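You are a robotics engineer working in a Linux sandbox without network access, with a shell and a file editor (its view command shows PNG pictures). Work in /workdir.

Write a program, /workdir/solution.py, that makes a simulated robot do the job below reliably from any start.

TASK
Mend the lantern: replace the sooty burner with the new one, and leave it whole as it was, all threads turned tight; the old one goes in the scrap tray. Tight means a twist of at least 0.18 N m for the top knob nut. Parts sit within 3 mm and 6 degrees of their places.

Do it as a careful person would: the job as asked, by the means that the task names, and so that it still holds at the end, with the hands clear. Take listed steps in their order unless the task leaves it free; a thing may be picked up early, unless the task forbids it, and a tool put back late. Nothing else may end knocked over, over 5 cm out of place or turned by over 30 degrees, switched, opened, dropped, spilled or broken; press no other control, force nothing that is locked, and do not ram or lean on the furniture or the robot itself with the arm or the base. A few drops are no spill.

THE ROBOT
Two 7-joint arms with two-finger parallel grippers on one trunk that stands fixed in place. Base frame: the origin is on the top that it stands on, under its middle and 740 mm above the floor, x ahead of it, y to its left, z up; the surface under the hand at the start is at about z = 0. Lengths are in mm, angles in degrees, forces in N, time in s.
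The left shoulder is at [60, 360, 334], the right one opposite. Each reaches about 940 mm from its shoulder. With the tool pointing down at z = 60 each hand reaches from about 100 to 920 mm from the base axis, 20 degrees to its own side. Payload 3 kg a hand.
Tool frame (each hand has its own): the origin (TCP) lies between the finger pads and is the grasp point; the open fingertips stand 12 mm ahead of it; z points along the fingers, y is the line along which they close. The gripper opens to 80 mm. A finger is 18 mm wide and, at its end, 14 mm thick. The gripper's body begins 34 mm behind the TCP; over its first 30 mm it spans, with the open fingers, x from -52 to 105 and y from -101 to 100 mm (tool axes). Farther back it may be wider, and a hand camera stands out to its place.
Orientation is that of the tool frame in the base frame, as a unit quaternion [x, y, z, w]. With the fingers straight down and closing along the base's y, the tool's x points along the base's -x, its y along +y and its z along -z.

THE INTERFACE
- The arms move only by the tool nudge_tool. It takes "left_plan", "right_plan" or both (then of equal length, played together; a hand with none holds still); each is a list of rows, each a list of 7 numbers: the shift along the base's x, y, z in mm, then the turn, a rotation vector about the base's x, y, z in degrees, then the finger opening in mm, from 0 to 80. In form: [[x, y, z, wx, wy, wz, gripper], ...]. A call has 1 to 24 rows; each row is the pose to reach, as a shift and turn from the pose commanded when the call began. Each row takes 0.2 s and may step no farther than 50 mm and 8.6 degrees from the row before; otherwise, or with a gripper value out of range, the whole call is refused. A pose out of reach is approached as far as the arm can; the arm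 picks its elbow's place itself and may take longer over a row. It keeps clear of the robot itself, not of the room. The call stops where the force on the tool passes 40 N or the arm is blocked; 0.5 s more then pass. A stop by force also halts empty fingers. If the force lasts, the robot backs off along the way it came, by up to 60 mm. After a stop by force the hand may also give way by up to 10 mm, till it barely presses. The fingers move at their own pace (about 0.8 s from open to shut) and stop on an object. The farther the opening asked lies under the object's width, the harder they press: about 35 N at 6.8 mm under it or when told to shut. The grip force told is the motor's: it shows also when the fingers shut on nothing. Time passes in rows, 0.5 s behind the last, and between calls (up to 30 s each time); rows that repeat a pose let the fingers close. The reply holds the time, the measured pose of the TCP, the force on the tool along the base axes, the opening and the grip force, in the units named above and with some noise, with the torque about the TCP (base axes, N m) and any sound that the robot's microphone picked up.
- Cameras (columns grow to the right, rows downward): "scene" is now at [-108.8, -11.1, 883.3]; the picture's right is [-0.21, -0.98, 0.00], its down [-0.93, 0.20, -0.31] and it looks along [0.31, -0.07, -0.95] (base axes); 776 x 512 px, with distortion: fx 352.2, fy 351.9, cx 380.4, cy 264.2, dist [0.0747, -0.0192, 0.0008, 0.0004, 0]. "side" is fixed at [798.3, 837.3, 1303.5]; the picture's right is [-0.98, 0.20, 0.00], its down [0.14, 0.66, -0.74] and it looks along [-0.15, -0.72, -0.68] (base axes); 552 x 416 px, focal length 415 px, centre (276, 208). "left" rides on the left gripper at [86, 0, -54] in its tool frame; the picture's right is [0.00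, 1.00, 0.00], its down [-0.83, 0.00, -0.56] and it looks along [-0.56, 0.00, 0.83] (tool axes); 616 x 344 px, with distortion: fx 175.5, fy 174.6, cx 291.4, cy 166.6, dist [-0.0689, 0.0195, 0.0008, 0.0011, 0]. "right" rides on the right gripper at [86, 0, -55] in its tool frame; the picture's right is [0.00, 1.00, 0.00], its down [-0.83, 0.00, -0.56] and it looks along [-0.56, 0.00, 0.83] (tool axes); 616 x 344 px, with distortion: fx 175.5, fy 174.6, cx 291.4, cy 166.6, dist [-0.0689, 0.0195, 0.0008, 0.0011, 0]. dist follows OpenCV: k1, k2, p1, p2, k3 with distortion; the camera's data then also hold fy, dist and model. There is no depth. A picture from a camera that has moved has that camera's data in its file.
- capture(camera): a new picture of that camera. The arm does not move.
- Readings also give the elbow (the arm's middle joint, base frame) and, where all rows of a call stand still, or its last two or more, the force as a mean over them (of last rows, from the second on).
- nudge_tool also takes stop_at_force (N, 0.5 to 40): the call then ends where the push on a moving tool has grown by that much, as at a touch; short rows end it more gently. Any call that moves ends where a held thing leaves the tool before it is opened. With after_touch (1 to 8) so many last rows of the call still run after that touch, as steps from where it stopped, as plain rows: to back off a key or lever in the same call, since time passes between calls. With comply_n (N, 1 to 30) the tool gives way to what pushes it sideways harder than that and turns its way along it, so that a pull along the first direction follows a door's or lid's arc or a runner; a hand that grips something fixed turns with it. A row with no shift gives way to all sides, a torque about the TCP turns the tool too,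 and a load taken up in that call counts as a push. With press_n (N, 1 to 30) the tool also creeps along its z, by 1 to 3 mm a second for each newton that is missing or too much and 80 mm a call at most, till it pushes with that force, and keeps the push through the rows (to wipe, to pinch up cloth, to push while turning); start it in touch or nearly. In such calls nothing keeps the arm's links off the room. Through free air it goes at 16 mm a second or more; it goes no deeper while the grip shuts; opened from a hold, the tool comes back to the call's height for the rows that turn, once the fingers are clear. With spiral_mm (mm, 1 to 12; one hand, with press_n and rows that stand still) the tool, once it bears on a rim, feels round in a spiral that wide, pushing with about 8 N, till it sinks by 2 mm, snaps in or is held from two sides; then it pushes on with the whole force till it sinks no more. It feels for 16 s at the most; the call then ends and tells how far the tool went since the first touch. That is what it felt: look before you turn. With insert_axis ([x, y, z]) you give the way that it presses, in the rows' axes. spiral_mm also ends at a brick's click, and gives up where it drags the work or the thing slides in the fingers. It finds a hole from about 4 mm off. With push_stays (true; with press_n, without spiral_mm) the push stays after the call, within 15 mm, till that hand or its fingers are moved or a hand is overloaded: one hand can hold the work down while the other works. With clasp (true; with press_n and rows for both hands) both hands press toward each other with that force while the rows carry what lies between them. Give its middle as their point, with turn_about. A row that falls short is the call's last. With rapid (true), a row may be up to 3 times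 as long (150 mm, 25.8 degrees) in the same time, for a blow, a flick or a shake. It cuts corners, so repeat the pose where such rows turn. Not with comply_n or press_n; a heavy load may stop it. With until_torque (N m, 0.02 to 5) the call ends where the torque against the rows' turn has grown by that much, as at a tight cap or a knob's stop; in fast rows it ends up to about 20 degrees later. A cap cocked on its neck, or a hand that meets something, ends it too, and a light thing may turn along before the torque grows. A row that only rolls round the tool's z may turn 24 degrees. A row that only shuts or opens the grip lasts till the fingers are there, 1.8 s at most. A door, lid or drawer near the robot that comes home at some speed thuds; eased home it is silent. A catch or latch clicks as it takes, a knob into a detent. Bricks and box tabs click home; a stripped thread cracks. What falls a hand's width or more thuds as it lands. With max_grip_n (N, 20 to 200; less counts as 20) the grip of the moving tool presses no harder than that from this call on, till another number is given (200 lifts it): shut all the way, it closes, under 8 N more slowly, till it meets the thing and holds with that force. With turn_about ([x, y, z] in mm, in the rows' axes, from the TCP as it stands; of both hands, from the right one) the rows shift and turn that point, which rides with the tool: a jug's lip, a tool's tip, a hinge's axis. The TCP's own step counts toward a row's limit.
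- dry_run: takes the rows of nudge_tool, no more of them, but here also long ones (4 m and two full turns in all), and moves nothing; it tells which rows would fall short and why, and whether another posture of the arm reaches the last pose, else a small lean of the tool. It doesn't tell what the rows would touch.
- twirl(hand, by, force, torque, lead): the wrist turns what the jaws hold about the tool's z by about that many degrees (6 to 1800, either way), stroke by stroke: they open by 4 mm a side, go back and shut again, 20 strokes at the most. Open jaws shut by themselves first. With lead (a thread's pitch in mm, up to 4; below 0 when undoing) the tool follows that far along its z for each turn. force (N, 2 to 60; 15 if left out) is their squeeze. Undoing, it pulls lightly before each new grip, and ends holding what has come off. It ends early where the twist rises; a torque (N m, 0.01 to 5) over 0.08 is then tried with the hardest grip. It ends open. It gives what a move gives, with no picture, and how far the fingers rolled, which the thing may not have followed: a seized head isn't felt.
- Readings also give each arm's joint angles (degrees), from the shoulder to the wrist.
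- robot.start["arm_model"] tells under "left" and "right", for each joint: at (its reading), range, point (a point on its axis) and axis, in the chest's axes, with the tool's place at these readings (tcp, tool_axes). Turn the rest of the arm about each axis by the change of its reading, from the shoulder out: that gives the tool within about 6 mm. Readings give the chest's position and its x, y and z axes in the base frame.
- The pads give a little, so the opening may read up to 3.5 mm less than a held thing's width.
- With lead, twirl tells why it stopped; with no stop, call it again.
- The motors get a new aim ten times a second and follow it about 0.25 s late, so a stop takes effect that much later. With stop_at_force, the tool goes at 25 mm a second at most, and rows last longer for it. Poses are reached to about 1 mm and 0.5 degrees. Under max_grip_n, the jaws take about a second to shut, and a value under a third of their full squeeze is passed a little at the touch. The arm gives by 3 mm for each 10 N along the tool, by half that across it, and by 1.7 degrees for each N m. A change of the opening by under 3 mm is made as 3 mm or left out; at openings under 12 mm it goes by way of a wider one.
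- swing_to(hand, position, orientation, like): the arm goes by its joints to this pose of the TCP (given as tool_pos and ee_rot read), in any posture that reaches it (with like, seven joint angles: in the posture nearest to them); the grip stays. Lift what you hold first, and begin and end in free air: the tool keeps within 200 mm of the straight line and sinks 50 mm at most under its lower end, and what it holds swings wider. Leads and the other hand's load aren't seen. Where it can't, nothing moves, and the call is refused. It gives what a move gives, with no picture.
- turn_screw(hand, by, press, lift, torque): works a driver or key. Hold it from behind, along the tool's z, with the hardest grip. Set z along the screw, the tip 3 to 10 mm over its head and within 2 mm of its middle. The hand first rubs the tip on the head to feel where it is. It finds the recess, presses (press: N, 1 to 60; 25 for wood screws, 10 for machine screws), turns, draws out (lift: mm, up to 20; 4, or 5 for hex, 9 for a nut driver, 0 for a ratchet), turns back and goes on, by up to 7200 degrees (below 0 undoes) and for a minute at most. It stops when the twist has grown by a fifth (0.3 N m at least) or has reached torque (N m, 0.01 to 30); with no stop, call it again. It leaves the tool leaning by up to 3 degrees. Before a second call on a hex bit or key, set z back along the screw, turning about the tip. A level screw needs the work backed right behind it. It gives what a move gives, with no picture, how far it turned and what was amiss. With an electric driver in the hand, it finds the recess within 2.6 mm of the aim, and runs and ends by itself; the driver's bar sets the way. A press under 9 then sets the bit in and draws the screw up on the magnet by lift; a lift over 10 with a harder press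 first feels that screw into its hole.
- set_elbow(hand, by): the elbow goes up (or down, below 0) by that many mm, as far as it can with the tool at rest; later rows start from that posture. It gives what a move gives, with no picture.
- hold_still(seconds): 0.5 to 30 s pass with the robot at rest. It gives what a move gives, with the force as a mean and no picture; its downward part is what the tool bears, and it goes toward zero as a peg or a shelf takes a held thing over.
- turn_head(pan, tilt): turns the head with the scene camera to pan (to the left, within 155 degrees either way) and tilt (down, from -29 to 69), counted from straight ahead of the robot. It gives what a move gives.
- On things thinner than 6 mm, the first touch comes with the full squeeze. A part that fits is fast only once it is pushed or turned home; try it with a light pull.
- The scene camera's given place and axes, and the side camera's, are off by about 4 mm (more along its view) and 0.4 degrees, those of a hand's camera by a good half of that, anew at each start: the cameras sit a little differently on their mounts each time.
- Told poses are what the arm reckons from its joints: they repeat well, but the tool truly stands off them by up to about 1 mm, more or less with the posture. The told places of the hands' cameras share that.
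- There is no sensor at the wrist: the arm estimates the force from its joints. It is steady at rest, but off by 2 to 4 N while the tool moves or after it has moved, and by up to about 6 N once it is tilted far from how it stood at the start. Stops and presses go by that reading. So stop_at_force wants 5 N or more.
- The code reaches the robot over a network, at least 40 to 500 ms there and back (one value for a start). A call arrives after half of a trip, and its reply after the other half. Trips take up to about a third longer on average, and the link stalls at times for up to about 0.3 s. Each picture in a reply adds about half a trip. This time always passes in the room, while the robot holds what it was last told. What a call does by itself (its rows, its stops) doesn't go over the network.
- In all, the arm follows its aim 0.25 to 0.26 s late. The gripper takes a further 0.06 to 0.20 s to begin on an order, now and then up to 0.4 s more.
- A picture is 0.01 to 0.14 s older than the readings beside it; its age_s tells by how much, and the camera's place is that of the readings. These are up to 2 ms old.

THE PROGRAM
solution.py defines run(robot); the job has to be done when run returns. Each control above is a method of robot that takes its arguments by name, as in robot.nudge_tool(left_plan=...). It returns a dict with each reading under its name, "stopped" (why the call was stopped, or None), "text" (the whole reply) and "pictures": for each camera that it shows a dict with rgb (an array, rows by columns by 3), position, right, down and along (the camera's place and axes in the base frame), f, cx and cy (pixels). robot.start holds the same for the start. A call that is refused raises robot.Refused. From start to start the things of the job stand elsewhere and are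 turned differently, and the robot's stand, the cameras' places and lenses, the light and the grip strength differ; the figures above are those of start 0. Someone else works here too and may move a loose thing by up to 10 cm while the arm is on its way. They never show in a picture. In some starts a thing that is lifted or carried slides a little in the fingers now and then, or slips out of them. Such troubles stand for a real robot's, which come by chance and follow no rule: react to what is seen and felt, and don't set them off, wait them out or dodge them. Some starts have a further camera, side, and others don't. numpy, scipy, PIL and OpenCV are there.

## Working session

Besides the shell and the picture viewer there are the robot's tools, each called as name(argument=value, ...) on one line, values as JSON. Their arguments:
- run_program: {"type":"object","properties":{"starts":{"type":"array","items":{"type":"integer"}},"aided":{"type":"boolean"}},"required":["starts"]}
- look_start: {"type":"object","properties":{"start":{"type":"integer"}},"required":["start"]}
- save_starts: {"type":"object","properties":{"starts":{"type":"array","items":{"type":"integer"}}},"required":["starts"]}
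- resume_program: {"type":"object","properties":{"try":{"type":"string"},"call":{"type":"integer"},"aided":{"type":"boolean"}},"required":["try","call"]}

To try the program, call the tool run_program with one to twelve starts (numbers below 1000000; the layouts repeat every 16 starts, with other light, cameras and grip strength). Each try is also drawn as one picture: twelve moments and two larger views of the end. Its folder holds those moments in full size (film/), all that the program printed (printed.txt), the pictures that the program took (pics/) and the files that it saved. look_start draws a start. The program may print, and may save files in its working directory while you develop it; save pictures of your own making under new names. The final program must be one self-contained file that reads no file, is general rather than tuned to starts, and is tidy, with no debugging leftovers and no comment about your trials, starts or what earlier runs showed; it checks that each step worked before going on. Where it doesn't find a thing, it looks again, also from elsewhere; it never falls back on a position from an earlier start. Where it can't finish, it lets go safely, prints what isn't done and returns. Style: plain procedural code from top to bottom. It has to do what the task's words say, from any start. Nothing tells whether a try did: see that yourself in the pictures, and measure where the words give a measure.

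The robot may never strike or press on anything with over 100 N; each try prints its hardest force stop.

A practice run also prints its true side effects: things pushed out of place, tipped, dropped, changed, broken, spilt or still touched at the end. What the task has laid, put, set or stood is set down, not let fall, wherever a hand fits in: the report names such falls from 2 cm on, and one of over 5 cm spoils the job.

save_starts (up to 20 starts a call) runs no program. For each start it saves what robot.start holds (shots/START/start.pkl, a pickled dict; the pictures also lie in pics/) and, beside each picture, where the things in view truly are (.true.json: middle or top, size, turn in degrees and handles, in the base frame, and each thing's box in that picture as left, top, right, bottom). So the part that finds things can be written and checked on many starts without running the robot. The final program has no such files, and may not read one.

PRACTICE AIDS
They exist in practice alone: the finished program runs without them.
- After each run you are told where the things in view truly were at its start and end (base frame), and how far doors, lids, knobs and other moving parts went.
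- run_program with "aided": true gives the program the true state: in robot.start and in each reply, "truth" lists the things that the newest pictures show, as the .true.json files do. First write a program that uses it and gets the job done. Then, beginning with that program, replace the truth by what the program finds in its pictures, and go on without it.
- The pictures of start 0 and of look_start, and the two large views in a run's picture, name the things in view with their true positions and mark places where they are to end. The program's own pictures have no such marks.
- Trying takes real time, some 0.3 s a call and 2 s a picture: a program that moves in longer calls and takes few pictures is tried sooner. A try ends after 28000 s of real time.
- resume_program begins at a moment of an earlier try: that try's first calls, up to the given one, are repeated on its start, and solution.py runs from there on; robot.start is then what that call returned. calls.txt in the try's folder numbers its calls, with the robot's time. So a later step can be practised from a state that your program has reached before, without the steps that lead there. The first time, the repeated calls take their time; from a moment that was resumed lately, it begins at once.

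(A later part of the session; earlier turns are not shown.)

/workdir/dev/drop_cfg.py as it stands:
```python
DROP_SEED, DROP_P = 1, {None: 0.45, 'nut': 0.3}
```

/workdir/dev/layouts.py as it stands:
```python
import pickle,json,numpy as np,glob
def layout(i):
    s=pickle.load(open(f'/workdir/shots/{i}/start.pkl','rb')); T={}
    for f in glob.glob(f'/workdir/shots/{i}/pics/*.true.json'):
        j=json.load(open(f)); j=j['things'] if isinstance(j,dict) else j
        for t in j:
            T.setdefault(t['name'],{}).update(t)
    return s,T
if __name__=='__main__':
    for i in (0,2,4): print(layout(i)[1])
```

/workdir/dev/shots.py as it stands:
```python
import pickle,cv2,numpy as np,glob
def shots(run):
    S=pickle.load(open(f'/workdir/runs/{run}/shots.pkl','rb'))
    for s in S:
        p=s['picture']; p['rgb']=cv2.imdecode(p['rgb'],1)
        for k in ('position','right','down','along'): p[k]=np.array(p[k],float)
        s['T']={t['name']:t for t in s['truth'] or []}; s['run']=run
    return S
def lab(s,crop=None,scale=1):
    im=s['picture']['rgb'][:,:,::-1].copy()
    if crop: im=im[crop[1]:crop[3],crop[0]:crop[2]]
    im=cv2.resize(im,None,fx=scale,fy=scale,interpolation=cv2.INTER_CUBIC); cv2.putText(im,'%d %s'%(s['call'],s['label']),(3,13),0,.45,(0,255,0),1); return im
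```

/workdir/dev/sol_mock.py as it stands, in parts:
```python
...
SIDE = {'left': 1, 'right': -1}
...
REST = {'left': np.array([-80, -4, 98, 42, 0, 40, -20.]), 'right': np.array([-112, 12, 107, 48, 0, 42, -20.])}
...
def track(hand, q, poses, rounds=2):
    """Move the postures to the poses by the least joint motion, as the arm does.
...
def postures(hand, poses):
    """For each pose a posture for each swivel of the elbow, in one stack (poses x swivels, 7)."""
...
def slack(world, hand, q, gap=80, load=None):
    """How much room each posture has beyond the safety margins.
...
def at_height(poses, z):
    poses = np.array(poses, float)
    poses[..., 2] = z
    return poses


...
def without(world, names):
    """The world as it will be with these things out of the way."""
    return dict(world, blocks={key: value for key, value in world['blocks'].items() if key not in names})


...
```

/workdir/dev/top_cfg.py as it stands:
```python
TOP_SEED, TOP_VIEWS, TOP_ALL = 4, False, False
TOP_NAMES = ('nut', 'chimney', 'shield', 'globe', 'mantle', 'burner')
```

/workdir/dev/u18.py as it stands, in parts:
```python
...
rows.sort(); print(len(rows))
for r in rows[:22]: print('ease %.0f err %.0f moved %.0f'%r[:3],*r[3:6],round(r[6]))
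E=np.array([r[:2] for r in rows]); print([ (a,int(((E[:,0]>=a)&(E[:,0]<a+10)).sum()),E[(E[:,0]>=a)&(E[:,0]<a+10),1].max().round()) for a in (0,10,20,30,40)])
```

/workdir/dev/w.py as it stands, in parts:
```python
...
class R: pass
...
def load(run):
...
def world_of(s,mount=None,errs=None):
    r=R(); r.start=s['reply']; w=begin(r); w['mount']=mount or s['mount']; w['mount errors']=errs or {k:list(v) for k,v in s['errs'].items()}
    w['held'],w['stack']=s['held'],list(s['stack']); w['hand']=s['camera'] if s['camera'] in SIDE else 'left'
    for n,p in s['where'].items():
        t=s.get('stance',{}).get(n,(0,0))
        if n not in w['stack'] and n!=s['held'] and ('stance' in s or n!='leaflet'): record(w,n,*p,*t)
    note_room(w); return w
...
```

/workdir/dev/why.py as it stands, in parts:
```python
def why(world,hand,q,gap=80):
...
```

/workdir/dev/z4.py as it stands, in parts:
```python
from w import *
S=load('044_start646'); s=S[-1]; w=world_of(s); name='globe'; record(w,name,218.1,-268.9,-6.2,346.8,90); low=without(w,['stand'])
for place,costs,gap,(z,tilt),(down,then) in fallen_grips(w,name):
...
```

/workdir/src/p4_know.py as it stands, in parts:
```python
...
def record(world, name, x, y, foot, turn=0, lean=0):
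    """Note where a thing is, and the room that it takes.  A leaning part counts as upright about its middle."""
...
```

```bash
cd /workdir/dev; cat > z5.py <<'E'
from w import *
import w as W
exec(open('why.py').read())
S=load('044_start646'); s=S[-1]; w=world_of(s); name='globe'; record(w,name,218.1,-268.9,-6.2,346.8,90); low=dict(without(w,['stand']),joints=REST)
for h in SIDE:
  for hd,t in ((-15,-22),(-15,-8),(-15,8),(-25,0),(165,0),(178,0),(165,10),(165,-10),(165,28)):
    P=np.array([[218,-269,29,hd,t]],float); q=postures(h,P); sl=slack(low,h,q,78); e=track(h,q,np.repeat(P,len(q),0),1)[1]; i=np.minimum(sl,e).argmax()
    print(h,hd,t,'ease %.0f'%e[i],why(low,h,q[i],78),q[i].round())
E
OMP_NUM_THREADS=1 python3 z5.py; cat mock.py
```

```text
left -15 -22 ease 56 leaflet8:-12 other5-2:20 q2:45 [  72.   49.   -1.   90.   23.   56. -139.]
left -15 -8 ease 60 leaflet8:-11 other5-1:21 q2:49 [  76.   45.   -1.   99.   11.   41. -129.]
left -15 8 ease 60 leaflet8:0 other8-0:14 q2:48 [ 55.  46.  23. 103. -41.  36. -90.]
left -25 0 ease 60 leaflet8:7 other8-0:13 q2:38 [  37.   56.   43.   99.  -50.   46. -100.]
left 165 0 ease 60 lantern8:7 other8-0:24 q7:24 [ 37.  56.  43.  99. -50.  46.  90.]
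left 178 0 ease 60 other8-0:8 q7:11 lantern8:13 [ 37.  56.  43.  99. -50.  46. 103.]
left 165 10 ease 60 leaflet8:10 other5-1:21 q2:49 [75. 45. -1. 98. 13. 43. 49.]
left 165 -10 ease 60 lantern8:-11 other8-0:12 q7:21 [ 55.  46.  23. 103. -45.  36.  93.]
left 165 28 ease 50 leaflet8:-6 other5-2:20 q2:43 [71. 51. -1. 86. 27. 63. 39.]
right -15 -22 ease -1 leaflet8:-12 q4:-8 self8-0:43 [  16.    6.   15.  177.   47.   19. -181.]
right -15 -8 ease -7 leaflet8:-11 q4:-6 self6-2:19 [-69.  27.  57. 175. -96.  22. -81.]
right -15 8 ease -0 leaflet8:0 q4:3 self6-1:4 [ 87.  18. -32. 166. 156.   5.  96.]
right -25 0 ease 4 q4:-6 self6-2:-4 leaflet8:7 [ -62.   23.   55.  175. -113.   20.  -49.]
right 165 0 ease 4 q4:-6 self6-1:-4 lantern8:7 [121.  23. -55. 175. 113.  20. -31.]
right 178 0 ease 4 q4:-6 self6-2:-4 lantern8:13 [ -62.   23.   55.  175. -113.   20.  108.]
right 165 10 ease 13 q4:-7 leaflet8:10 self6-2:18 [-85.  43.  64. 176. -96.  40.  93.]
right 165 -10 ease 4 lantern8:-11 self6-2:-6 q4:-3 [ -16.   10.   29.  172. -136.   14. -196.]
right 165 28 ease 19 leaflet8:-6 q4:-5 self8-0:43 [ 14.   7.  11. 174.  39.  26.   1.]
import sys,io,contextlib,time
exec(open('/workdir/dev/sol_mock.py').read())
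from layouts import layout
exec(open('/workdir/dev/why.py').read())
def SAVE(*a): pass
class Mock:
    class Refused(Exception): pass
    def __init__(s,i,seed=0):
        st,T=layout(i); s.T=T; s.q={h:np.array(st[h+'_joint angles'],float) for h in SIDE}; s.t=0; s.gap=dict.fromkeys(SIDE,80.); s.held=None
        s.rng=r=np.random.default_rng(seed+100*i); j=lambda a:r.uniform(-a,a,2) if seed else 0
        s.L=np.array(T['hire lantern tank']['centre'][:2])+j(20); s.P={n:np.array([*s.L,p['seat']],float) for n,p in PARTS.items()}
        b=T['burner']['centre']; s.P['burner']=np.array([*(b[:2]+np.zeros(2)+j(0)),b[2]-12.]); s.thread=2190.; s.tz=0
        f=T['lantern leaflet']; f['centre']=[*(np.array(f['centre'][:2])+j(15)),133]
        s.aim={h:s.fk(h) for h in SIDE}; s.worst=(99,''); s.swings=0; s.start=dict(s.reply(),pictures={'scene':None})
    def fk(s,h):
        A,O=link_frames(h,s.q[h][None]); return O[0,8],A[0,8]
    def truth(s):
        out=[{'name':'hire lantern tank','centre':[*s.L,99],'yaw':0,'tilt':0,'foot_top_z':[0,198]}]+[s.T[n] for n in ('scrap tray','lantern leaflet','spare part stand') if n in s.T]
        for n,p in s.P.items(): out.append({'name':TRUE[n],'centre':[p[0],p[1],p[2]+PARTS[n]['height']/2],'yaw':0,'tilt':0,'foot_top_z':[p[2],p[2]+PARTS[n]['height']]})
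        return out
    def reply(s,stopped=None):
        r={'time_s':s.t,'stopped':stopped,'text':'','truth':s.truth(),'pictures':{}}
        for h in SIDE:
            p,A=s.fk(h); r.update({h+'_tool_pos':p,h+'_ee_rot':Rotation.from_matrix(A).as_quat(),h+'_joint angles':s.q[h].copy(),h+'_finger_gap':s.gap[h],h+'_wrist_force':[0,0,0],h+'_torque':[0,0,s.tz]})
        return r
    def capture(s,camera): s.t+=.5; return s.reply()
    def hold_still(s,seconds): s.t+=seconds; return s.reply()
    def dry_run(s,**k): s.t+=.3; return {'text':'ok'}
    def check(s,h):
        w=dict(LOG['world'],joints=s.q)
        if w['blocks']:
            v=slack(w,h,s.q[h][None],s.gap[h])[0]
            if v<s.worst[0] and s.t>25: s.worst=(round(v),why(w,h,s.q[h],s.gap[h]).split()[0],LOG['calls'])
    def swing_to(s,hand,position,orientation,like):
        s.swings+=1
        for q in np.linspace(s.q[hand],like,15)[1:]: s.q[hand]=q; s.check(hand)
        s.aim[hand]=s.fk(hand); s.t+=3.5
        if s.held: s.P[s.held]=s.fk(hand)[0]+s.off
        return s.reply()
    def support(s,n,xy):
        d=np.linalg.norm(xy-s.L)
        if d<10: return (196 if n=='nut' else PARTS[n]['seat']) if d<1.5 else 198
        t=s.T['scrap tray']; return 4 if np.linalg.norm(xy-t.get('top',t.get('centre'))[:2])<30 else 0
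    def nudge_tool(s,left_plan=None,right_plan=None,**k):
        h='left' if left_plan else 'right'; rows=np.array(left_plan or right_plan); assert 1<=len(rows)<=24
        if 'spiral_mm' in k:
            d=s.L-s.P[s.held][:2]; p=s.aim[h][0]+[*d,0]; p[2]=PARTS[s.held]['seat']-s.off[2]; A=s.aim[h][1]
            pose=np.r_[p,np.degrees(np.arctan2([A[0,1],A[2,0]],[-A[1,1],-A[2,2]]))]
            s.q[h]=track(h,s.q[h][None],pose[None],12)[0][0]; s.aim[h]=(p,A); s.P[s.held]=p+s.off; s.t+=5; return s.reply('sank')
        p0,A0=s.aim[h]; last=np.zeros(7); s.t+=.8
        for row in rows:
            d=row-last; last=row; assert np.linalg.norm(d[:3])<=50,d
            assert np.linalg.norm(d[3:6])<=8.6 or (np.linalg.norm(d[3:5])<.5 and abs(d[5])<=24 and np.linalg.norm(d[:3])<.5),d
            s.t+=max(.2,np.linalg.norm(d[:3])/25 if 'stop_at_force' in k else 0)
            p=p0+row[:3]; A=Rotation.from_rotvec(row[3:6],degrees=True).as_matrix()@A0; stop=None
            on=s.held=='nut' and s.thread>0 and np.linalg.norm(s.P['nut'][:2]-s.L)<2
            if s.held and not on and ('stop_at_force' in k or s.held=='nut') and d[2]<0:
                z=s.support(s.held,(p+s.off)[:2])-s.off[2]
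                if p[2]<z-(1 if 'stop_at_force' in k else 0): p[2]=z; stop='force' if 'stop_at_force' in k else None
            pose=np.r_[p,np.degrees(np.arctan2([A[0,1],A[2,0]],[-A[1,1],-A[2,2]]))]
            if s.held=='nut' and np.linalg.norm(s.P['nut'][:2]-s.L)<2 and s.P['nut'][2]<196.6:
                s.thread=max(0,s.thread-d[5]); s.tz=float(np.clip((s.thread-2155)*.01,0,.6)) if d[5]<0 else 0
                if s.tz>k.get('until_torque',9): stop='torque'
            s.q[h]=track(h,s.q[h][None],pose[None],6)[0][0]; s.aim[h]=(p,A); s.check(h)
            if s.held: s.P[s.held]=p+s.off if not on else np.array([*s.L,196-s.thread/365])
            if s.held and row[6]>s.gap[h]:
                if not on: s.P[s.held][2]=s.support(s.held,s.P[s.held][:2])
                s.held=None; s.tz=0
            if not s.held:
                s.gap[h]=row[6]
                for n,c in s.P.items():
                    if np.linalg.norm(c[:2]-p[:2])<8 and abs(p[2]-c[2]-PARTS[n]['grip'])<(14 if n=='burner' else 3) and row[6]<PARTS[n]['width']: s.held=n; s.gap[h]=PARTS[n]['width']; s.off=c-p
            if stop: return s.reply(stop)
        return s.reply()
if __name__=='__main__':
    seed=int(sys.argv[1])
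    for i in map(int,sys.argv[2:]):
        m=Mock(i,seed); buf=io.StringIO(); t0=time.time()
        with contextlib.redirect_stdout(buf): run(m)
        txt=buf.getvalue(); open(f'/tmp/mock{i}.txt','w').write(txt)
        bad=[l for l in txt.split('\n') if 'Not done' in l or 'Error' in l or 'Stopped' in l]; lastop=[l for l in txt.split('\n') if l.startswith('>')][-1]
        print(i,'t',round(m.t),'calls',LOG['calls'],'swings',m.swings,'rests',txt.count('> rest'),'worst',m.worst,'setbacks',txt.count('SETBACK'),'twist',round(m.thread),'cpu',round(time.time()-t0),bad,lastop if bad else '',flush=True)
```

```bash
cd /workdir/dev; cat > z6.py <<'E'
from w import *
exec(open('why.py').read())
S=load('044_start646'); s=S[-1]; w=world_of(s); name='globe'; record(w,name,218.1,-268.9,-6.2,346.8,90); low=dict(without(w,['stand']),joints=REST)
h='left'
for hd,t in ((165,0),(165,10),(-20,8)):
    P=np.array([[218,-269,29,hd,t]],float); Q=postures(h,P); best=None
    for q in Q:
        q=q[None]; R=[]
        for z in np.arange(29,340,30):
            q=track(h,q,at_height(P,z),4)[0]; R.append((slack(low,h,q,78)[0],z,why(low,h,q[0],78).split()[0]))
        if best is None or min(R)>min(best): best=R
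    print(hd,t,[(r[1],r[2]) for r in best])
E
OMP_NUM_THREADS=1 python3 z6.py | sed 's/np.int64//g'; cd ..; echo; grep -n -E "^>|SETBACK|TRUTH slotted|INSPECT|HELD chim|spira" runs/044_start662/log.txt | grep -v "> rest" | awk -F: '$1>560' | cut -c1-175 | sed 's/  */ /g; s/Tz.* {/{/' | head -60
```

```text
165 0 [((29), 'lantern5:-18'), ((59), 'lantern5:9'), ((89), 'other6-2:20'), ((119), 'other8-2:19'), ((149), 'other8-2:-1'), ((179), 'other8-2:-15'), ((209), 'other8-2:-21'), ((239), 'other8-2:-25'), ((269), 'other8-2:-28'), ((299), 'other8-2:-22'), ((329), 'other8-2:-11')]
165 10 [((29), 'leaflet8:10'), ((59), 'other5-2:24'), ((89), 'other5-2:18'), ((119), 'other5-2:18'), ((149), 'other8-2:13'), ((179), 'other8-2:0'), ((209), 'other8-2:-5'), ((239), 'other8-2:-17'), ((269), 'other8-2:-20'), ((299), 'other8-2:-16'), ((329), 'other8-2:-5')]
-20 8 [((29), 'lantern5:-32'), ((59), 'lantern5:-8'), ((89), 'other8-1:11'), ((119), 'other8-2:13'), ((149), 'other8-2:-9'), ((179), 'other8-2:-25'), ((209), 'other8-2:-32'), ((239), 'other8-2:-33'), ((269), 'other8-2:-36'), ((299), 'other8-2:-30'), ((329), 'other8-2:-18')]

562: HELD chimney [ 1.9 2.3 -18.5] 0.52 err [-0.7 -1.1 0.6]
567: #496 t1104 nudge l n2 [ 75.4 -201.3 208.9] h-130 t30 g47.6 F[2 0 2] {'press': 5, 'spira': 3} ['the left tool went since the first
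569: #498 t1111 nudge l n2 [ 75.4 -202. 181.7] h-130 t30 g47.6 F[1 0 2] {'press': 5, 'spira': 3} ['the left tool went since the first
571: #500 t1130 nudge l n2 [ 74.8 -202.9 181.4] h-131 t30 g47.6 F[1 0 5] {'press': 5, 'spira': 1.5} ['the left tool went since the fir
573: #502 t1148 nudge l n2 [ 74.6 -203. 181.4] h-130 t30 g47.6 F[3 1 3] {'press': 5, 'spira': 1.5} ['the left tool went since the fir
576: #504 t1166 nudge l n2 [ 75.2 -203.4 181.2] h-129 t30 g47.6 F[1 3 6] {'press': 5, 'spira': 1.5} ['the left tool went since the fir
578: #506 t1184 nudge l n2 [ 74.9 -203.6 181.3] h-131 t30 g47.6 F[2 0 3] {'press': 5, 'spira': 1.5} ['the left tool went since the fir
580:SETBACK Missed('rod')
581:> park chimney
590:> take chimney
595:> search chimney 200 True
599:SETBACK Missed('chimney')
600:> inspect chimney
605: INSPECT chimney [164.8 -56.6 0. ] [ 0. 180.] err [ 1.8 1.4 -0.5] T 180 -113.0
606:> pick_fallen chimney
615:> park chimney
624: TRUTH slotted chimney [199. 85. 27.] -> [196. 78. 24.] tilt 90 yaw 15.0
626:> inspect chimney
631: INSPECT chimney [197.9 80.1 13.5] [285. 90.] err [1.9 2.1 1. ] T 90 15.0
632:> pick_fallen chimney
642:> park chimney
656:> inspect chimney
661: INSPECT chimney [180.1 19.6 0. ] [ 0. 180.] err None T None None
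662:> pick_fallen chimney
672: TRUTH slotted chimney [180. 21. 19.] -> [180. 19. 12.] tilt 180 yaw 178.0
674:> park chimney
682: TRUTH slotted chimney [264. 64. 26.] -> [263. 56. 24.] tilt 90 yaw -45.0
684:> inspect chimney
689: INSPECT chimney [264.6 54.7 13.5] [49. 90.] err [ 0.6 -1.3 1. ] T 90 -45.0
690:> pick_fallen chimney
704:> park chimney
707: TRUTH slotted chimney [139. 29. 22.] -> [128. 33. 12.] tilt 180 yaw 166.0
709:> find_loose chimney
711:SETBACK Dropped('chimney')
712:> inspect chimney
716: INSPECT chimney [127.3 31.9 0. ] [ 0. 180.] err [-0.7 -1.1 -0.5] T 180 166.0
717:> pick_fallen chimney
731:> park chimney
739: TRUTH slotted chimney [ 246. -205. 26.] -> [ 244. -198. 24.] tilt 90 yaw 43.0
741:> inspect chimney
747:> search chimney 300 True
751:SETBACK Missed('chimney')
752:> inspect chimney
757: INSPECT chimney [ 240.3 -201.3 13.5] [133. 90.] err [-3.7 -3.3 1. ] T 90 43.0
758:> pick_fallen chimney
767:> park chimney
776:> inspect chimney
783: INSPECT chimney [120.9 121. 0. ] [ 0. 180.] err None T None None
784:> pick_fallen chimney
793: TRUTH slotted chimney [120. 121. 17.] -> [118. 190. 12.] tilt 180 yaw 145.0
800:SETBACK Missed('chimney')
801:> inspect chimney
806:> search chimney 300 True
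809:SETBACK Missed('chimney')
810:> inspect chimney
817: INSPECT chimney [116.9 209.1 0. ] [ 0. 180.] err None T None None
818:> pick_fallen chimney
828: TRUTH slotted chimney [118. 190. 12.] -> [116. 210. 12.] tilt 180 yaw 145.0
830:> park chimney
838: TRUTH slotted chimney [243. -5. 27.] -> [234. -3. 24.] tilt 90 yaw -150.0
```

```bash
cd /workdir; wc -l src/* solution.py; cat dev/build.sh; cat src/p9_job*
```

```text
      0 src/__pycache__
     53 src/p0_head.py
    191 src/p1_arm.py
    118 src/p2_plan.py
    234 src/p3_move.py
     73 src/p4_know.py
     99 src/p6_see.py
    238 src/p7_match.py
    300 src/p8_find.py
    749 src/p9_job.py
   2066 solution.py
   4121 total
#!/bin/bash
# build.sh aided|logged|final [out]
cd /workdir; OUT=${2:-solution.py}
case $1 in
 aided) set -f; F="src/p[0-9]*.py dev/aided.py dev/hooks.py";;
 logged) set -f; F="src/p[0-9]*.py dev/hooks.py";;
 drops) set -f; F="src/p[0-9]*.py dev/hooks.py dev/drop_cfg.py dev/drops.py";;
 topple) set -f; F="src/p[0-9]*.py dev/hooks.py dev/top_cfg.py dev/topple.py";;
 final) set -f; F="src/p[0-9]*.py";;
esac
python3 - $OUT $F <<'P'
import sys,glob
parts=[open(f).read().strip('\n') for a in sys.argv[2:] for f in sorted(glob.glob(a))]
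open(sys.argv[1],'w').write('\n\n\n'.join(parts)+'\n')
P
python3 -m py_compile $OUT && wc -l $OUT
# ---------------------------------------------------------------- handling the parts


def free_spots(world, name):
    """Places on the table with room for the part, and what it costs to go there.

    A part that had fallen over wants more room, and a place where it has not lain before.
    """
    part, (x, y) = PARTS[name], world['table'].T
    blocks = np.vstack([value for key, value in world['blocks'].items() if key != name] + [FEET])
    room = block_distances(np.column_stack([x, y, 0 * x]), blocks).min(1) - part['radius']
    away = np.hypot(x - world['where']['lantern'][0], y - world['where']['lantern'][1])
    free = (room > 22) & (away > 95 + part['radius'])
    spots = np.column_stack([x, y, np.tile([0, 0, 0, part['radius'], part['height']], (len(x), 1))])
    for other, balls in world['kept free'].items():
        if name not in WHOLE or WHOLE.index(other) < WHOLE.index(name):
            free &= (block_distances(balls[:, :3], spots) - balls[:, 3:]).min(0) > 0
    costs = away / 120 + np.maximum((130 if name in world['loose'] else 45) - room, 0) / 12
    for place in world['lain at'].get(name, []) if name in world['loose'] else ():
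        costs += 8 * (np.hypot(x - place[0], y - place[1]) < 60)
    return x[free], y[free], costs[free]


def spot_visits(x, y, costs, steps, headings):
    """Chains and their costs for all pairs of a place and a heading."""
    count = len(headings)
    return visits(np.repeat(x, count), np.repeat(y, count), steps, np.tile(headings, len(x))), np.repeat(costs, count)


def clear_height(part):
    """How high the TCP has to be for the held part to pass over the rod."""
    return max(TRAVEL_HEIGHT, ROD_TOP + 17 + part['grip'])


def lantern_steps(name):
    """The steps of a visit to the lantern: where the rod shows beside the held part, over it, and down."""
    part = PARTS[name]
    return [(part['aside'], clear_height(part), part['tilt']), (part['back'], clear_height(part), part['tilt']),
            (part['back'], part['seat'] + part['grip'], part['tilt'])]


def table_steps(name, foot=0):
    part = PARTS[name]
    return [(part['back'], foot + part['grip'] + 55, part['tilt']), (part['back'], foot + part['grip'], part['tilt'])]


def lantern_errand(world, name, first=0):
    return visits(*world['where']['lantern'][:2], lantern_steps(name)[first:]), 0


def table_errand(world, name):
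    x, y, foot = world['where'][name]
    return visits(x, y, table_steps(name, foot)), 0


def parking_errand(world, name):
    return spot_visits(*free_spots(world, name), table_steps(name), HEADINGS[::3])


def tray_errand(world):
    """The hand stands steeper over the tray, to clear its rim."""
    x, y, _ = world['where']['tray']
    chains = np.vstack([visits(x + dx, y + dy, [(0, 130, tilt), (0, TRAY_FLOOR + 33, tilt)], HEADINGS[::2])
                        for tilt in (38, 20) for dx, dy in ((0, 0), (8, 8), (8, -8))])
    return chains, (38 - chains[:, 0, 4]) / 4 + np.hypot(chains[:, 0, 0] - x, chains[:, 0, 1] - y) / 6


def without(world, names):
    """The world as it will be with these things out of the way."""
    return dict(world, blocks={key: value for key, value in world['blocks'].items() if key not in names})


def side_spots(world, name):
    """Places from which a hand can take the part to the lantern: x, y, costs and the balls of that arm there."""
    part, bare = PARTS[name], without(world, [name] + (world['stack'] if 'sooty burner' in world['stack'] else []))
    hand = best_hand(bare, open_gap(part), lantern_errand(world, name), parking_errand(world, name))[0]
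    chains, costs = promising(bare, hand, *parking_errand(world, name), open_gap(part))
    if len(chains):
        q, rooms, numbers = high_postures(dict(bare, joints=REST), hand, chains, costs, open_gap(part), None, 400)
    if len(chains) == 0 or len(q) == 0:
        return [], [], [], []
    ends = chains[numbers, -1]
    descents = np.stack([at_height(ends, SWING_HEIGHT), ends], 1)
    low = follow(dict(bare, joints=REST), hand, q, descents, open_gap(part))[0]
    centres, radii, link = arm_balls(hand, low, open_gap(part))
    radii = np.broadcast_to(radii + np.where(link == 8, 5, 14) + AMPLE, centres.shape[:2])
    x, y, heading = ends[:, 0], ends[:, 1], np.radians(ends[:, 3])
    return (x + part['back'] * np.cos(heading), y + part['back'] * np.sin(heading),
            costs[numbers] + np.maximum(2 * AMPLE - rooms, 0), np.dstack([centres, radii]))


def reserve(world):
    """Keep places free for the parts that need most room, with room for the arm that handles them."""
    plans = []
    for attempt in range(5):
        plan, worst = dict(world, hand='left', **{'kept free': dict(world['kept free'])}), 0
        for name in ('mantle', 'globe', 'shade'):
            x, y, costs, balls = side_spots(plan, name)
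            if len(x):
                best = np.argmin(costs + world['dice'].uniform(0, 3 * attempt, len(x)))
                plan['kept free'][name] = np.vstack([balls[best], [x[best], y[best], 20, PARTS[name]['radius'] + 25]])
            worst = max(worst, costs[best] if len(x) else 99)
        plans.append((worst, plan['kept free']))
        if worst < 2 * AMPLE:
            break
    world['kept free'] = min(plans, key=lambda plan: plan[0])[1]


def over(world, place, back, z):
    """The pose at a height that brings the TCP to a place, or that far short of it."""
    heading = np.radians(here(world)[3])
    return here(world, x=place[0] - back * np.cos(heading), y=place[1] - back * np.sin(heading), z=z)


def feel_down(world, z, wanted, mm=5, force=6):
    """Sink toward z and give the height reached; a stop above the wanted height has to come twice."""
    x, y = here(world)[:2]
    reached = np.inf
    for _ in range(4):
        glide(world, [here(world, x=x, y=y, z=z)], mm, stop_at_force=force)
        last, reached = reached, tool(world, world['hand'])[0][2]
        if reached <= wanted or reached > last - 0.8:
            break
    return reached


def grasp(world, name, z):
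    """Sink to the height z around the part and shut the fingers; gives whether they hold it."""
    part = PARTS[name]
    glide(world, [here(world, z=min(here(world)[2], z + 28))], 30)
    if feel_down(world, z, z + 1.5) < z + 3:
        for _ in range(2):
            excess = set_gap(world, part['width'] - 8, max_grip_n=part['squeeze']) - part['width']
            if -4.5 < excess < 2.5:
                return True
            set_gap(world, open_gap(part))
            if excess < 0:
                break
            glide(world, [here(world, z=here(world)[2] + 2)])
    glide(world, [here(world, z=max(z + 55, TRAVEL_HEIGHT if name in world['stack'] else 0))], 25)
    return False


def lift(world, name):
    """Raise the grasped part off the rod or the table."""
    on_rod = name in world['stack']
    world['held'] = name
    forget(world, name)
    z = clear_height(PARTS[name]) if on_rod else here(world)[2] + 40
    if not glide(world, [here(world, z=z)], 14):
        raise Trouble('the %s does not come free' % name)


def let_go(world, z):
    """Open the fingers around the part and rise to the height z."""
    name, world['held'], width = world['held'], None, world['reply'][world['hand'] + '_finger_gap']
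    set_gap(world, np.clip(width + 12, open_gap(PARTS[name]), 80))
    glide(world, [here(world, z=z)], 25)


def turning_costs(world, name, wanted):
    """What each heading costs: the wanted one least, those that have failed most."""
    costs = sum(12. * (np.abs(wrapped(HEADINGS - heading)) < 25) for heading in world['failed'].get(name, []))
    return costs + (0 * HEADINGS if wanted is None else np.minimum(np.abs(wrapped(HEADINGS - wanted)) / 3, 9))


def fail(world, name):
    world['failed'].setdefault(name, []).append(here(world)[3])
    raise Missed(name)


def take(world, name):
    """Pick a part from the lantern or from the table."""
    part = PARTS[name]
    world['gap'][world['hand']], world['steps'] = open_gap(part), table_steps(name)
    chains = (lantern_errand(world, name, 1) if name in world['stack'] else table_errand(world, name))[0]
    chain = visit(world, chains, turning_costs(world, name, world['left at'].get(name)))
    if not still_there(world, name):
        raise Missed(name)
    x, y, foot = world['where'][name]
    glide(world, [over(world, (x, y), part['back'], chain[0, 2])])
    if not grasp(world, name, foot + part['grip']):
        fail(world, name)
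    world['taken at'][name] = world['taken at'].get(name, 0) + here(world)[3] - world['left at'].pop(name, 0)
    lift(world, name)


def set_down(world, z):
    """Lower the held part till it stands, which it should with the TCP at z, and let go of it.

    If it meets something far higher up, another place is tried first.
    """
    glide(world, [here(world, z=z + 16)], 25)
    if feel_down(world, z - 7, z + 2, 1.5) > z + 14 and 'table' not in world['failed']:
        world['table'] = world['table'][np.linalg.norm(world['table'] - here(world)[:2], axis=1) > 50]
        glide(world, [here(world, z=max(here(world)[2], z + 55))], 25)
        fail(world, 'table')
    let_go(world, z + 55)


def park(world, name, spots=None):
    """Stand the held part on the best of the spots (x, y, costs), or on any free place of the table."""
    visit(world, *spot_visits(*(spots or free_spots(world, name)), world['steps'], HEADINGS[::3]))
    back, z, _ = world['steps'][-1]
    set_down(world, z)
    record(world, name, *over(world, here(world), -back, 0)[:2], 0)
    world['left at'][name] = here(world)[3]
    world['kept free'].pop(name, None)
    if name not in world['loose']:
        still_there(world, name)


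def line_up(world, name, chains, costs=0):
    """Bring the held part over the rod; gives the height of the TCP over the part's foot."""
    chain = visit(world, chains, costs)
    if not still_there(world, 'lantern'):
        raise Missed('lantern')
    offset = world['offset']
    if offset is None:
        world['stuck'] = True
        raise Missed(name)
    glide(world, [over(world, world['where']['lantern'] - offset, 0, chain[0, 2])], 30)
    glide(world, [here(world, z=ROD_TOP + 5 - offset[2])], 20)
    return -offset[2]


def feel_for_hole(world, mm):
    """Let the hand feel round in a spiral till the held part slips down the rod; gives the height reached."""
    nudge(world, rows_to(world, np.array([here(world)] * 2)), press_n=5, spiral_mm=mm, insert_axis=[0, 0, -1])
    aim_here(world, world['hand'])
    check_held(world)
    return here(world)[2]


def thread(world, name):
    """Put the held part over the rod and down to its seat.  It may catch at the tip and at the foot of the thread."""
    part = PARTS[name]
    costs = turning_costs(world, 'rod', world['taken at'][name] if name in COVERS else None)
    hang = line_up(world, name, lantern_errand(world, name)[0], costs)
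    seat, reached = part['seat'] + hang, here(world)[2]
    for _ in range(6):
        for z, mm in ((ROD_TOP - 14 + hang, 2), (seat + 6, 5), (seat - 4, 1.5)):
            if reached > z + 1.5:
                reached = feel_down(world, z, np.inf, mm)
            if reached > z + 1.5:
                break
        if reached > seat + 2.5:
            reached = feel_for_hole(world, 3 if reached - hang + part['height'] > ROD_TOP - 1 else 1.5)
        if reached <= seat + 2.5:
            let_go(world, clear_height(part))
            return put_on(world, name)
    glide(world, [here(world, z=clear_height(part))], 14)
    world['stuck'] = 'rod' in world['failed']
    fail(world, 'rod')


def find_loose(world, name, on_rod=True):
    """Find a part that has left the fingers: on the table, in the tray or on the rod, whichever way up.

    A part that seems to be on the rod counts as raised, so that the fingers have to find it there.
    """
    view, place, lantern = look(world, world['hand']), here(world)[:2], world['where']['lantern']
    forget(world, name)
    world['left at'].pop(name, None)
    world['failed'].pop(name, None)
    if sight(world, view, name, place, 250, True):
        return
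    fits = WHOLE.index(name.replace('sooty ', '')) == len(world['stack'])
    if on_rod and fits and np.linalg.norm(place - lantern[:2]) < 200:
        with suppress(Blocked):
            visit(world, *lantern_errand(world, name, 1))
        view, seat = look(world, world['hand']), PARTS[name]['seat']
        heights = [seat + THREAD_LENGTH] if name == 'nut' else [seat + 0.1, LEDGE]
        scores = [spot(view, [(name, z)], lantern, 5, [(0, 0, 0)])[1] - 0.2 * (z == LEDGE) for z in heights]
        if max(scores) > ON_ROD:
            return put_on(world, name, heights[np.argmax(scores)] - seat)
    search(world, name, place, 300, True)


def scrap(world, name):
    """Lay the held burner in the tray."""
    aside = visit(world, *tray_errand(world))[0, :3] - world['where']['tray']
    if not still_there(world, 'tray'):
        raise Missed('tray')
    glide(world, [over(world, world['where']['tray'] + aside, 0, 130)])
    set_down(world, TRAY_FLOOR + 33)
    if not sight(world, look(world, world['hand']), name, here(world), NEAR):
        find_loose(world, name, on_rod=False)


def visit_by_stand(world, chains, costs):
    """Visit a part that may lie on or beside the stand, which is so low that the hand can feel its way."""
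    blocks = world['blocks']
    world['blocks'] = without(world, ['stand'])['blocks']
    try:
        return visit(world, chains, costs)
    finally:
        world['blocks'] = blocks


def pick_anyhow(world, name, goals):
    """Pick a part from the table with the hand and tilt that suit both it and the goals (x, y, costs)."""
    part, (x, y, foot), options = PARTS[name], world['where'][name], []
    gap, grip, widths = open_gap(part), part['grip'], (part['width'] - 5, part['width'] + 3)
    if 'burner' in name:  # it may stand aslant, so it is taken lower down
        gap, grip, widths = 58, 18, (16, 40)
    costs, low = turning_costs(world, name, None), without(world, ['stand'])
    for back, tilt in ((2, 44), (4, 53), (2, 25), (0, 8), (0, -18)):
< truncated lines 338-440 >
...her)}
    other = min(apart, key=lambda key: apart[key] + world['dice'].uniform(0, doubt), default=None)
    if doubt and doubt % (3 * DOUBT) == 0 and other and apart[other] < 130:
        x, y, costs = free_spots(world, other)
        spots = x, y, costs + np.maximum(260 - np.hypot(x - place[0], y - place[1]), 0) / 8
        pick_anyhow(world, other, spots)
        park(world, other, spots)
        world['doubt'] = dict.fromkeys(SIDE, 0)


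def fetch(world, name):
    """Take a part from the table with a hand that can bring it to the lantern."""
    make_room(world, name)
    for attempt in range(2):
        hand, room = best_hand(world, open_gap(PARTS[name]), table_errand(world, name), lantern_errand(world, name))
        if name == 'nut':
            turner = nut_stroke(world, ('left', 'right'))[0]
            if room_for(world, turner, *table_errand(world, name), open_gap(PARTS[name])) > 0:
                hand = turner
        if room > SCANT or attempt:
            break
        relay(world, name)
    use(world, hand)
    take(world, name)
    world['kept free'].pop(name, None)


# ---------------------------------------------------------------- the nut


def nut_visits(world, half, way):
    """Chains that come down on the nut and turn by twice half, to the left (way 1) or to the right (-1)."""
    chains = visits(*world['where']['lantern'][:2], [(0, TRAVEL_HEIGHT, 0), (0, NUT_GRIP + 0.1, 0), (0, NUT_GRIP, 0)])
    chains[..., 3] += way * half * np.array([-1, -1, 1])
    return chains


def nut_stroke(world, hands):
    """The hand for the nut and half the longest stroke that it has room for."""
    options = []
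    for half in (87, 65, 45, 30, 18):
        for hand in hands:
            room = room_for(world, hand, nut_visits(world, half, 1), 0, 40) - world['doubt'][hand]
            if room >= AMPLE + 2:
                return hand, half
            options.append((room, hand, half))
    return max(options)[1:]


def stroke(world, angle, degrees=22, **options):
    """Grip the nut and turn it by the angle, in rows of that many degrees; gives how far it turned."""
    hand, part, before = world['hand'], PARTS['nut'], here(world)
    gap = world['gap'][hand] = part['width'] - 8
    poses = between(before, before + [0, 0, PITCH * angle / 360, angle, 0], 45, degrees)[:23]
    rows = np.vstack([[0, 0, 0, 0, 0, 0, gap], rows_to(world, poses)])
    reply = nudge(world, rows, max_grip_n=part['squeeze'], **options)
    after = poses[-1]
    if reply['stopped'] or 'out of reach' in reply['text']:
        aim_here(world, hand)
        after[3] = before[3] + angle / 2 + wrapped(here(world)[3] - before[3] - angle / 2)
    if 'press_n' in options:
        after[2] = tool(world, hand)[0][2] - GIVE * reply[hand + '_wrist_force'][2]
    aim_at(world, after)
    if abs(reply[hand + '_finger_gap'] - part['width']) > 4:
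        world['held'] = None
        raise Dropped('nut')
    return abs(after[3] - before[3])


def release(world):
    """Ease the press on the nut and open the fingers; gives the twist that they bore."""
    hand = world['hand']
    torque, eased = world['reply'][hand + '_torque'][2], here(world, z=tool(world, hand)[0][2])
    rows = rows_to(world, np.array([eased, eased]))
    world['held'], world['gap'][hand], rows[1, 6] = None, 40, 40
    nudge(world, rows)
    aim_at(world, eased)
    return torque - world['reply'][hand + '_torque'][2]


def go_back(world, start, z, half, way):
    """Come to the start of the next stroke, which is planned anew if the elbow has drifted."""
    hand, start = world['hand'], at_height(start, z)
    centred = start + [0, 0, 0, way * half + wrapped(here(world)[3] - start[3] - way * half), 0]
    nudge(world, rows_to(world, np.vstack([centred, between(centred, start, 45, 22)])))
    aim_at(world, at_height(start, tool(world, hand)[0][2]))
    if abs(here(world)[2] - z) > 1.5:
        glide(world, [start])
    swept = np.array([[start, start + [0, 0, 0, 2 * half * way, 0]]])
    if follow(world, hand, world['joints'][hand][None], swept, 40)[1][0] < min(0, world['stroke room'] - 3):
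        glide(world, [here(world, z=TRAVEL_HEIGHT)], 25)
        visit(world, nut_visits(world, half, way))
        glide(world, [here(world, x=start[0], y=start[1]), here(world, x=start[0], y=start[1], z=z + 18)], 30)
        feel_down(world, z, z + 1.5)
        return stroke_start(world, half, way)
    return start


def stroke_start(world, half, way):
    """Take the pose as the start of the strokes, and note how much room they have."""
    start = here(world, tilt=0)
    glide(world, [start])
    swept = np.array([[start, start + [0, 0, 0, 2 * half * way, 0]]])
    world['stroke room'] = follow(world, world['hand'], world['joints'][world['hand']][None], swept, 40)[1][0]
    return start


def comes_free(world):
    """Pull lightly on the held nut; if the lantern hangs on it, go down again."""
    hand, z = world['hand'], here(world)[2]
    before = world['robot'].hold_still(seconds=0.5)[hand + '_wrist_force'][2]
    free = glide(world, [here(world, z=z + 7)], 2.5, stop_at_force=7)
    if free and world['robot'].hold_still(seconds=0.5)[hand + '_wrist_force'][2] > before - 4:
        return True
    glide(world, [here(world, z=z)], 3)
    return False


def unscrew(world, half):
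    """Undo the nut and lift it off.  The first turn is made under pressure, so that the lantern stays."""
    world['gap'][world['hand']], world['steps'] = 50, table_steps('nut')
    visit(world, nut_visits(world, half, 1))
    if not still_there(world, 'nut'):
        raise Missed('lantern')
    glide(world, [over(world, world['where']['nut'], 0, TRAVEL_HEIGHT)])
    if not grasp(world, 'nut', NUT_GRIP):
        raise Missed('nut')
    start, due = stroke_start(world, half, 1), THREAD_TURN + 140
    turned = stroke(world, min(2 * half, 50), 8, press_n=11)
    for _ in range(150):
        if turned >= due - 1:
            if comes_free(world):
                return lift(world, 'nut')
            due += 2 * half
        if due > 2 * THREAD_TURN:
            break
        release(world)
        start = go_back(world, start, NUT_GRIP + min(THREAD_LENGTH, PITCH * turned / 360), half, 1)
        turned += stroke(world, max(10, (due - turned - 0.5) % (2 * half) + 0.5))
    raise Trouble('the nut does not come off')


def seat_nut(world, half):
    """Find the rod's tip with the held nut: where it fits, it sinks 2 mm lower than beside it."""
    hang = line_up(world, 'nut', nut_visits(world, half, -1))
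    aim, axes = here(world), tool_axes(here(world))
    glide(world, [aim + [*(4 * axes[:, 1]), 0, 0]])
    rim = feel_down(world, ROD_TOP + hang - 7, ROD_TOP + hang + 1.5, 1.5)
    for k in range(50 if rim > ROD_TOP + hang - 5 else 0):
        hop = aim + [*(np.sqrt(k) * axes[:, :2] @ [0.65 * np.cos(2.4 * k), 0.42 * np.sin(2.4 * k)]), 0, 0]
        poses = [here(world, z=rim + 2.5)] + [at_height(hop, rim + dz) for dz in (2.5, 2.5, 0.5, -1, -2.5)]
        nudge(world, rows_to(world, np.array(poses)))
        aim_at(world, poses[-1])
        check_held(world)
        reached = tool(world, world['hand'])[0][2]
        if reached < rim - 1.2:
            return
        rim = max(rim, reached - 0.3)
    if comes_free(world):
        glide(world, [here(world, z=TRAVEL_HEIGHT)], 14)
        world['stuck'] = 'rod' in world['failed']
        fail(world, 'rod')


def screw_on(world, half):
    """Set the nut on the rod and run it down, pressing to keep the lantern still.  The last strokes are short."""
    seat_nut(world, half)
    start, turned, twists = stroke_start(world, half, -1), 0, [0, 0]
    put_on(world, 'nut')
    while world['twist'] < TIGHT + 0.08 and len(twists) < 150 and turned < THREAD_TURN + 1100:
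        angle = min(2 * half, THREAD_TURN - 70 - turned)
        turned += stroke(world, -20, 4, press_n=11) if angle < 20 else stroke(world, -angle, press_n=8)
        twists.append(release(world) * (angle < 20))
        world['twist'] = max(np.mean(twists[-3:]), np.mean(twists[-2:]) - 0.05)  # single readings are noisy
        start = go_back(world, start, NUT_GRIP + max(0, THREAD_LENGTH - PITCH * turned / 360), half, -1)
    glide(world, [here(world, z=TRAVEL_HEIGHT)], 25)


# ---------------------------------------------------------------- the job


def begin(robot):
    """What the program knows, about the arms, about the things, and about how the job is going."""
    world = {'robot': robot, 'dice': np.random.default_rng(0), 'hand': 'left', 'held': None, 'joints': {}, 'pose': {},
             'aim': {}, 'gap': dict.fromkeys(SIDE, 80), 'mount': {}, 'mount errors': {'left': [], 'right': []},
             'scene shift': np.zeros(3), 'where': {}, 'stance': {}, 'blocks': {}, 'refuted': {}, 'kept free': {},
             'stack': ['sooty burner'] + WHOLE[1:], 'raised': 0, 'left at': {}, 'taken at': {}, 'prepared': False,
             'refused': {'left': [], 'right': []}, 'loose': set(), 'lain at': {}, 'tight': False,
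             'twist': 0, 'stuck': False, 'failed': {}, 'doubt': dict.fromkeys(SIDE, 0)}
    note(world, robot.start)
    for hand in SIDE:
        aim_here(world, hand)
    return world


def prepare(world):
    """Bring the new burner within reach and keep room for the parts that need most."""
    if sum(world['doubt'].values()) < 4 * DOUBT:
        relay(world, 'burner')
    reserve(world)
    world['prepared'] = True


def pick_next(world):
    """Take the part whose turn it is."""
    stack = world['stack']
    for name in [name for name in PARTS if name not in stack and not (name == 'sooty burner' and scrapped(world))]:
        if name in world['loose']:
            return inspect(world, name)
        if fallen(world, name):
            make_room(world, name)
            return pick_fallen(world, name)
    if not world['prepared']:
        return prepare(world)
    if 'sooty burner' not in stack and not world['raised'] and stack != WHOLE:
        if scrapped(world):
            return fetch(world, WHOLE[len(stack)])
        return pick_anyhow(world, 'sooty burner', [[value] for value in (*world['where']['tray'][:2], 0)])
    name = stack[-1]
    if world['raised'] and name in world['failed']:
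        return find_loose(world, name, on_rod=False)
    if name == 'nut' and not world['raised']:
        hand, half = nut_stroke(world, ('left', 'right'))
        use(world, hand)
        return unscrew(world, half)
    onward = tray_errand(world) if name == 'sooty burner' else parking_errand(world, name)
    use(world, best_hand(world, open_gap(PARTS[name]), lantern_errand(world, name), onward)[0])
    take(world, name)


def place_held(world):
    """Put the held part where it belongs at this stage."""
    name = world['held']
    if name == 'sooty burner':
        scrap(world, name)
    elif not scrapped(world) or name != WHOLE[len(world['stack'])] or world['steps'] != table_steps(name):
        park(world, name)
    elif name == 'nut':
        screw_on(world, nut_stroke(world, [world['hand']])[1])
    else:
        thread(world, name)


def next_step(world):
    """Pick or place a part.  A part that cannot be brought to its place is put down, to be gripped anew."""
    name = world['held']
    try:
        if name is None:
            pick_next(world)
        elif world['stuck']:
            world['stuck'] = False
            park(world, name)
        else:
            place_held(world)
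            world['doubt'], world['failed'] = dict.fromkeys(SIDE, 0), {}
    except Blocked:
        world['doubt'][world['hand']] += DOUBT
        world['stuck'] = world['held'] is not None
        if world['doubt'][world['hand']] > DOUBT and world['kept free']:
            world['kept free'].popitem()
        raise
    except Dropped as dropped:
        name, world['stuck'] = str(dropped), False
        set_gap(world, open_gap(PARTS[name]))
        glide(world, [here(world, z=max(here(world)[2], clear_height(PARTS[name])))], 25)
        find_loose(world, name)
        raise


def shift_lantern(world, place):
    """Carry the whole lantern by its nut to a place close by, barely off the table."""
    glide(world, [over(world, world['where']['lantern'], 0, TRAVEL_HEIGHT)])
    if grasp(world, 'nut', NUT_GRIP):
        glide(world, [here(world, z=NUT_GRIP + 6), over(world, place, 0, NUT_GRIP + 6)], 2)
        glide(world, [here(world, z=NUT_GRIP)], 1)
        record(world, 'lantern', *here(world)[:2], 0)
        set_gap(world, 40)
        glide(world, [here(world, z=TRAVEL_HEIGHT)], 25)


def finish(world):
    """See that the lantern stands whole and has not crept up to an arm's foot, and take the hand away."""
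    for attempt in range(3):
        if not sight(world, look(world, world['hand']), 'lantern', world['where']['lantern'], NEAR):
            raise Trouble('the lantern does not look whole')
        places = world['where']['lantern'] + np.vstack([[0, 0, 0], ring(10, 0, 12)])
        gaps = block_distances(places, ARM_FEET).min(1) - TANK_RADIUS
        if gaps[0] > 3:
            return rise(world)
        if attempt < 2:
            shift_lantern(world, places[gaps.argmax()])
    raise Trouble('the lantern stands against the robot')


def mend(world):
    """Go step by step till the lantern is whole and its nut tight."""
    survey(world)
    setbacks = 0
    while setbacks < 30 and world['reply']['time_s'] < 4000:
        if world['stack'] == WHOLE and world['twist'] >= TIGHT:
            return finish(world)
        try:
            next_step(world)
        except (Missed, world['robot'].Refused):
            setbacks += 1
    raise Trouble('there were too many setbacks')


def let_go_safely(world):
    """Stand what the hand holds on the table, or else on what is under it, and bring the hand up."""
    name = world['held']
    if name and np.linalg.norm(here(world)[:2] - world['where']['lantern'][:2]) > 12:
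        with suppress(Trouble, Missed):
            park(world, name)
    if world['held']:
        feel_down(world, 25, np.inf)
        world['held'] = None
    set_gap(world, min(80, world['reply'][world['hand'] + '_finger_gap'] + 24))
    glide(world, [here(world, z=max(here(world)[2], TRAVEL_HEIGHT + 35))], 25)


def left_undone(world):
    left = [] if scrapped(world) else ['the old burner is not in the scrap tray']
    left += ['the %s is not on the lantern' % name for name in WHOLE if name not in world['stack']]
    left += [] if world['twist'] >= TIGHT or 'sooty burner' in world['stack'] else ['the nut is not tight']
    return left or ['the lantern has not passed the last check']


def run(robot):
    """Do the job, or say what is left undone."""
    world = begin(robot)
    try:
        mend(world)
        print('The lantern is mended.')
    except (Trouble, Missed, robot.Refused) as trouble:
        print('Stopped:', trouble)
        with suppress(Missed, robot.Refused):
            let_go_safely(world)
        print('Not done:', '; '.join(left_undone(world)))wc: src/__pycache__: Is a directory
```

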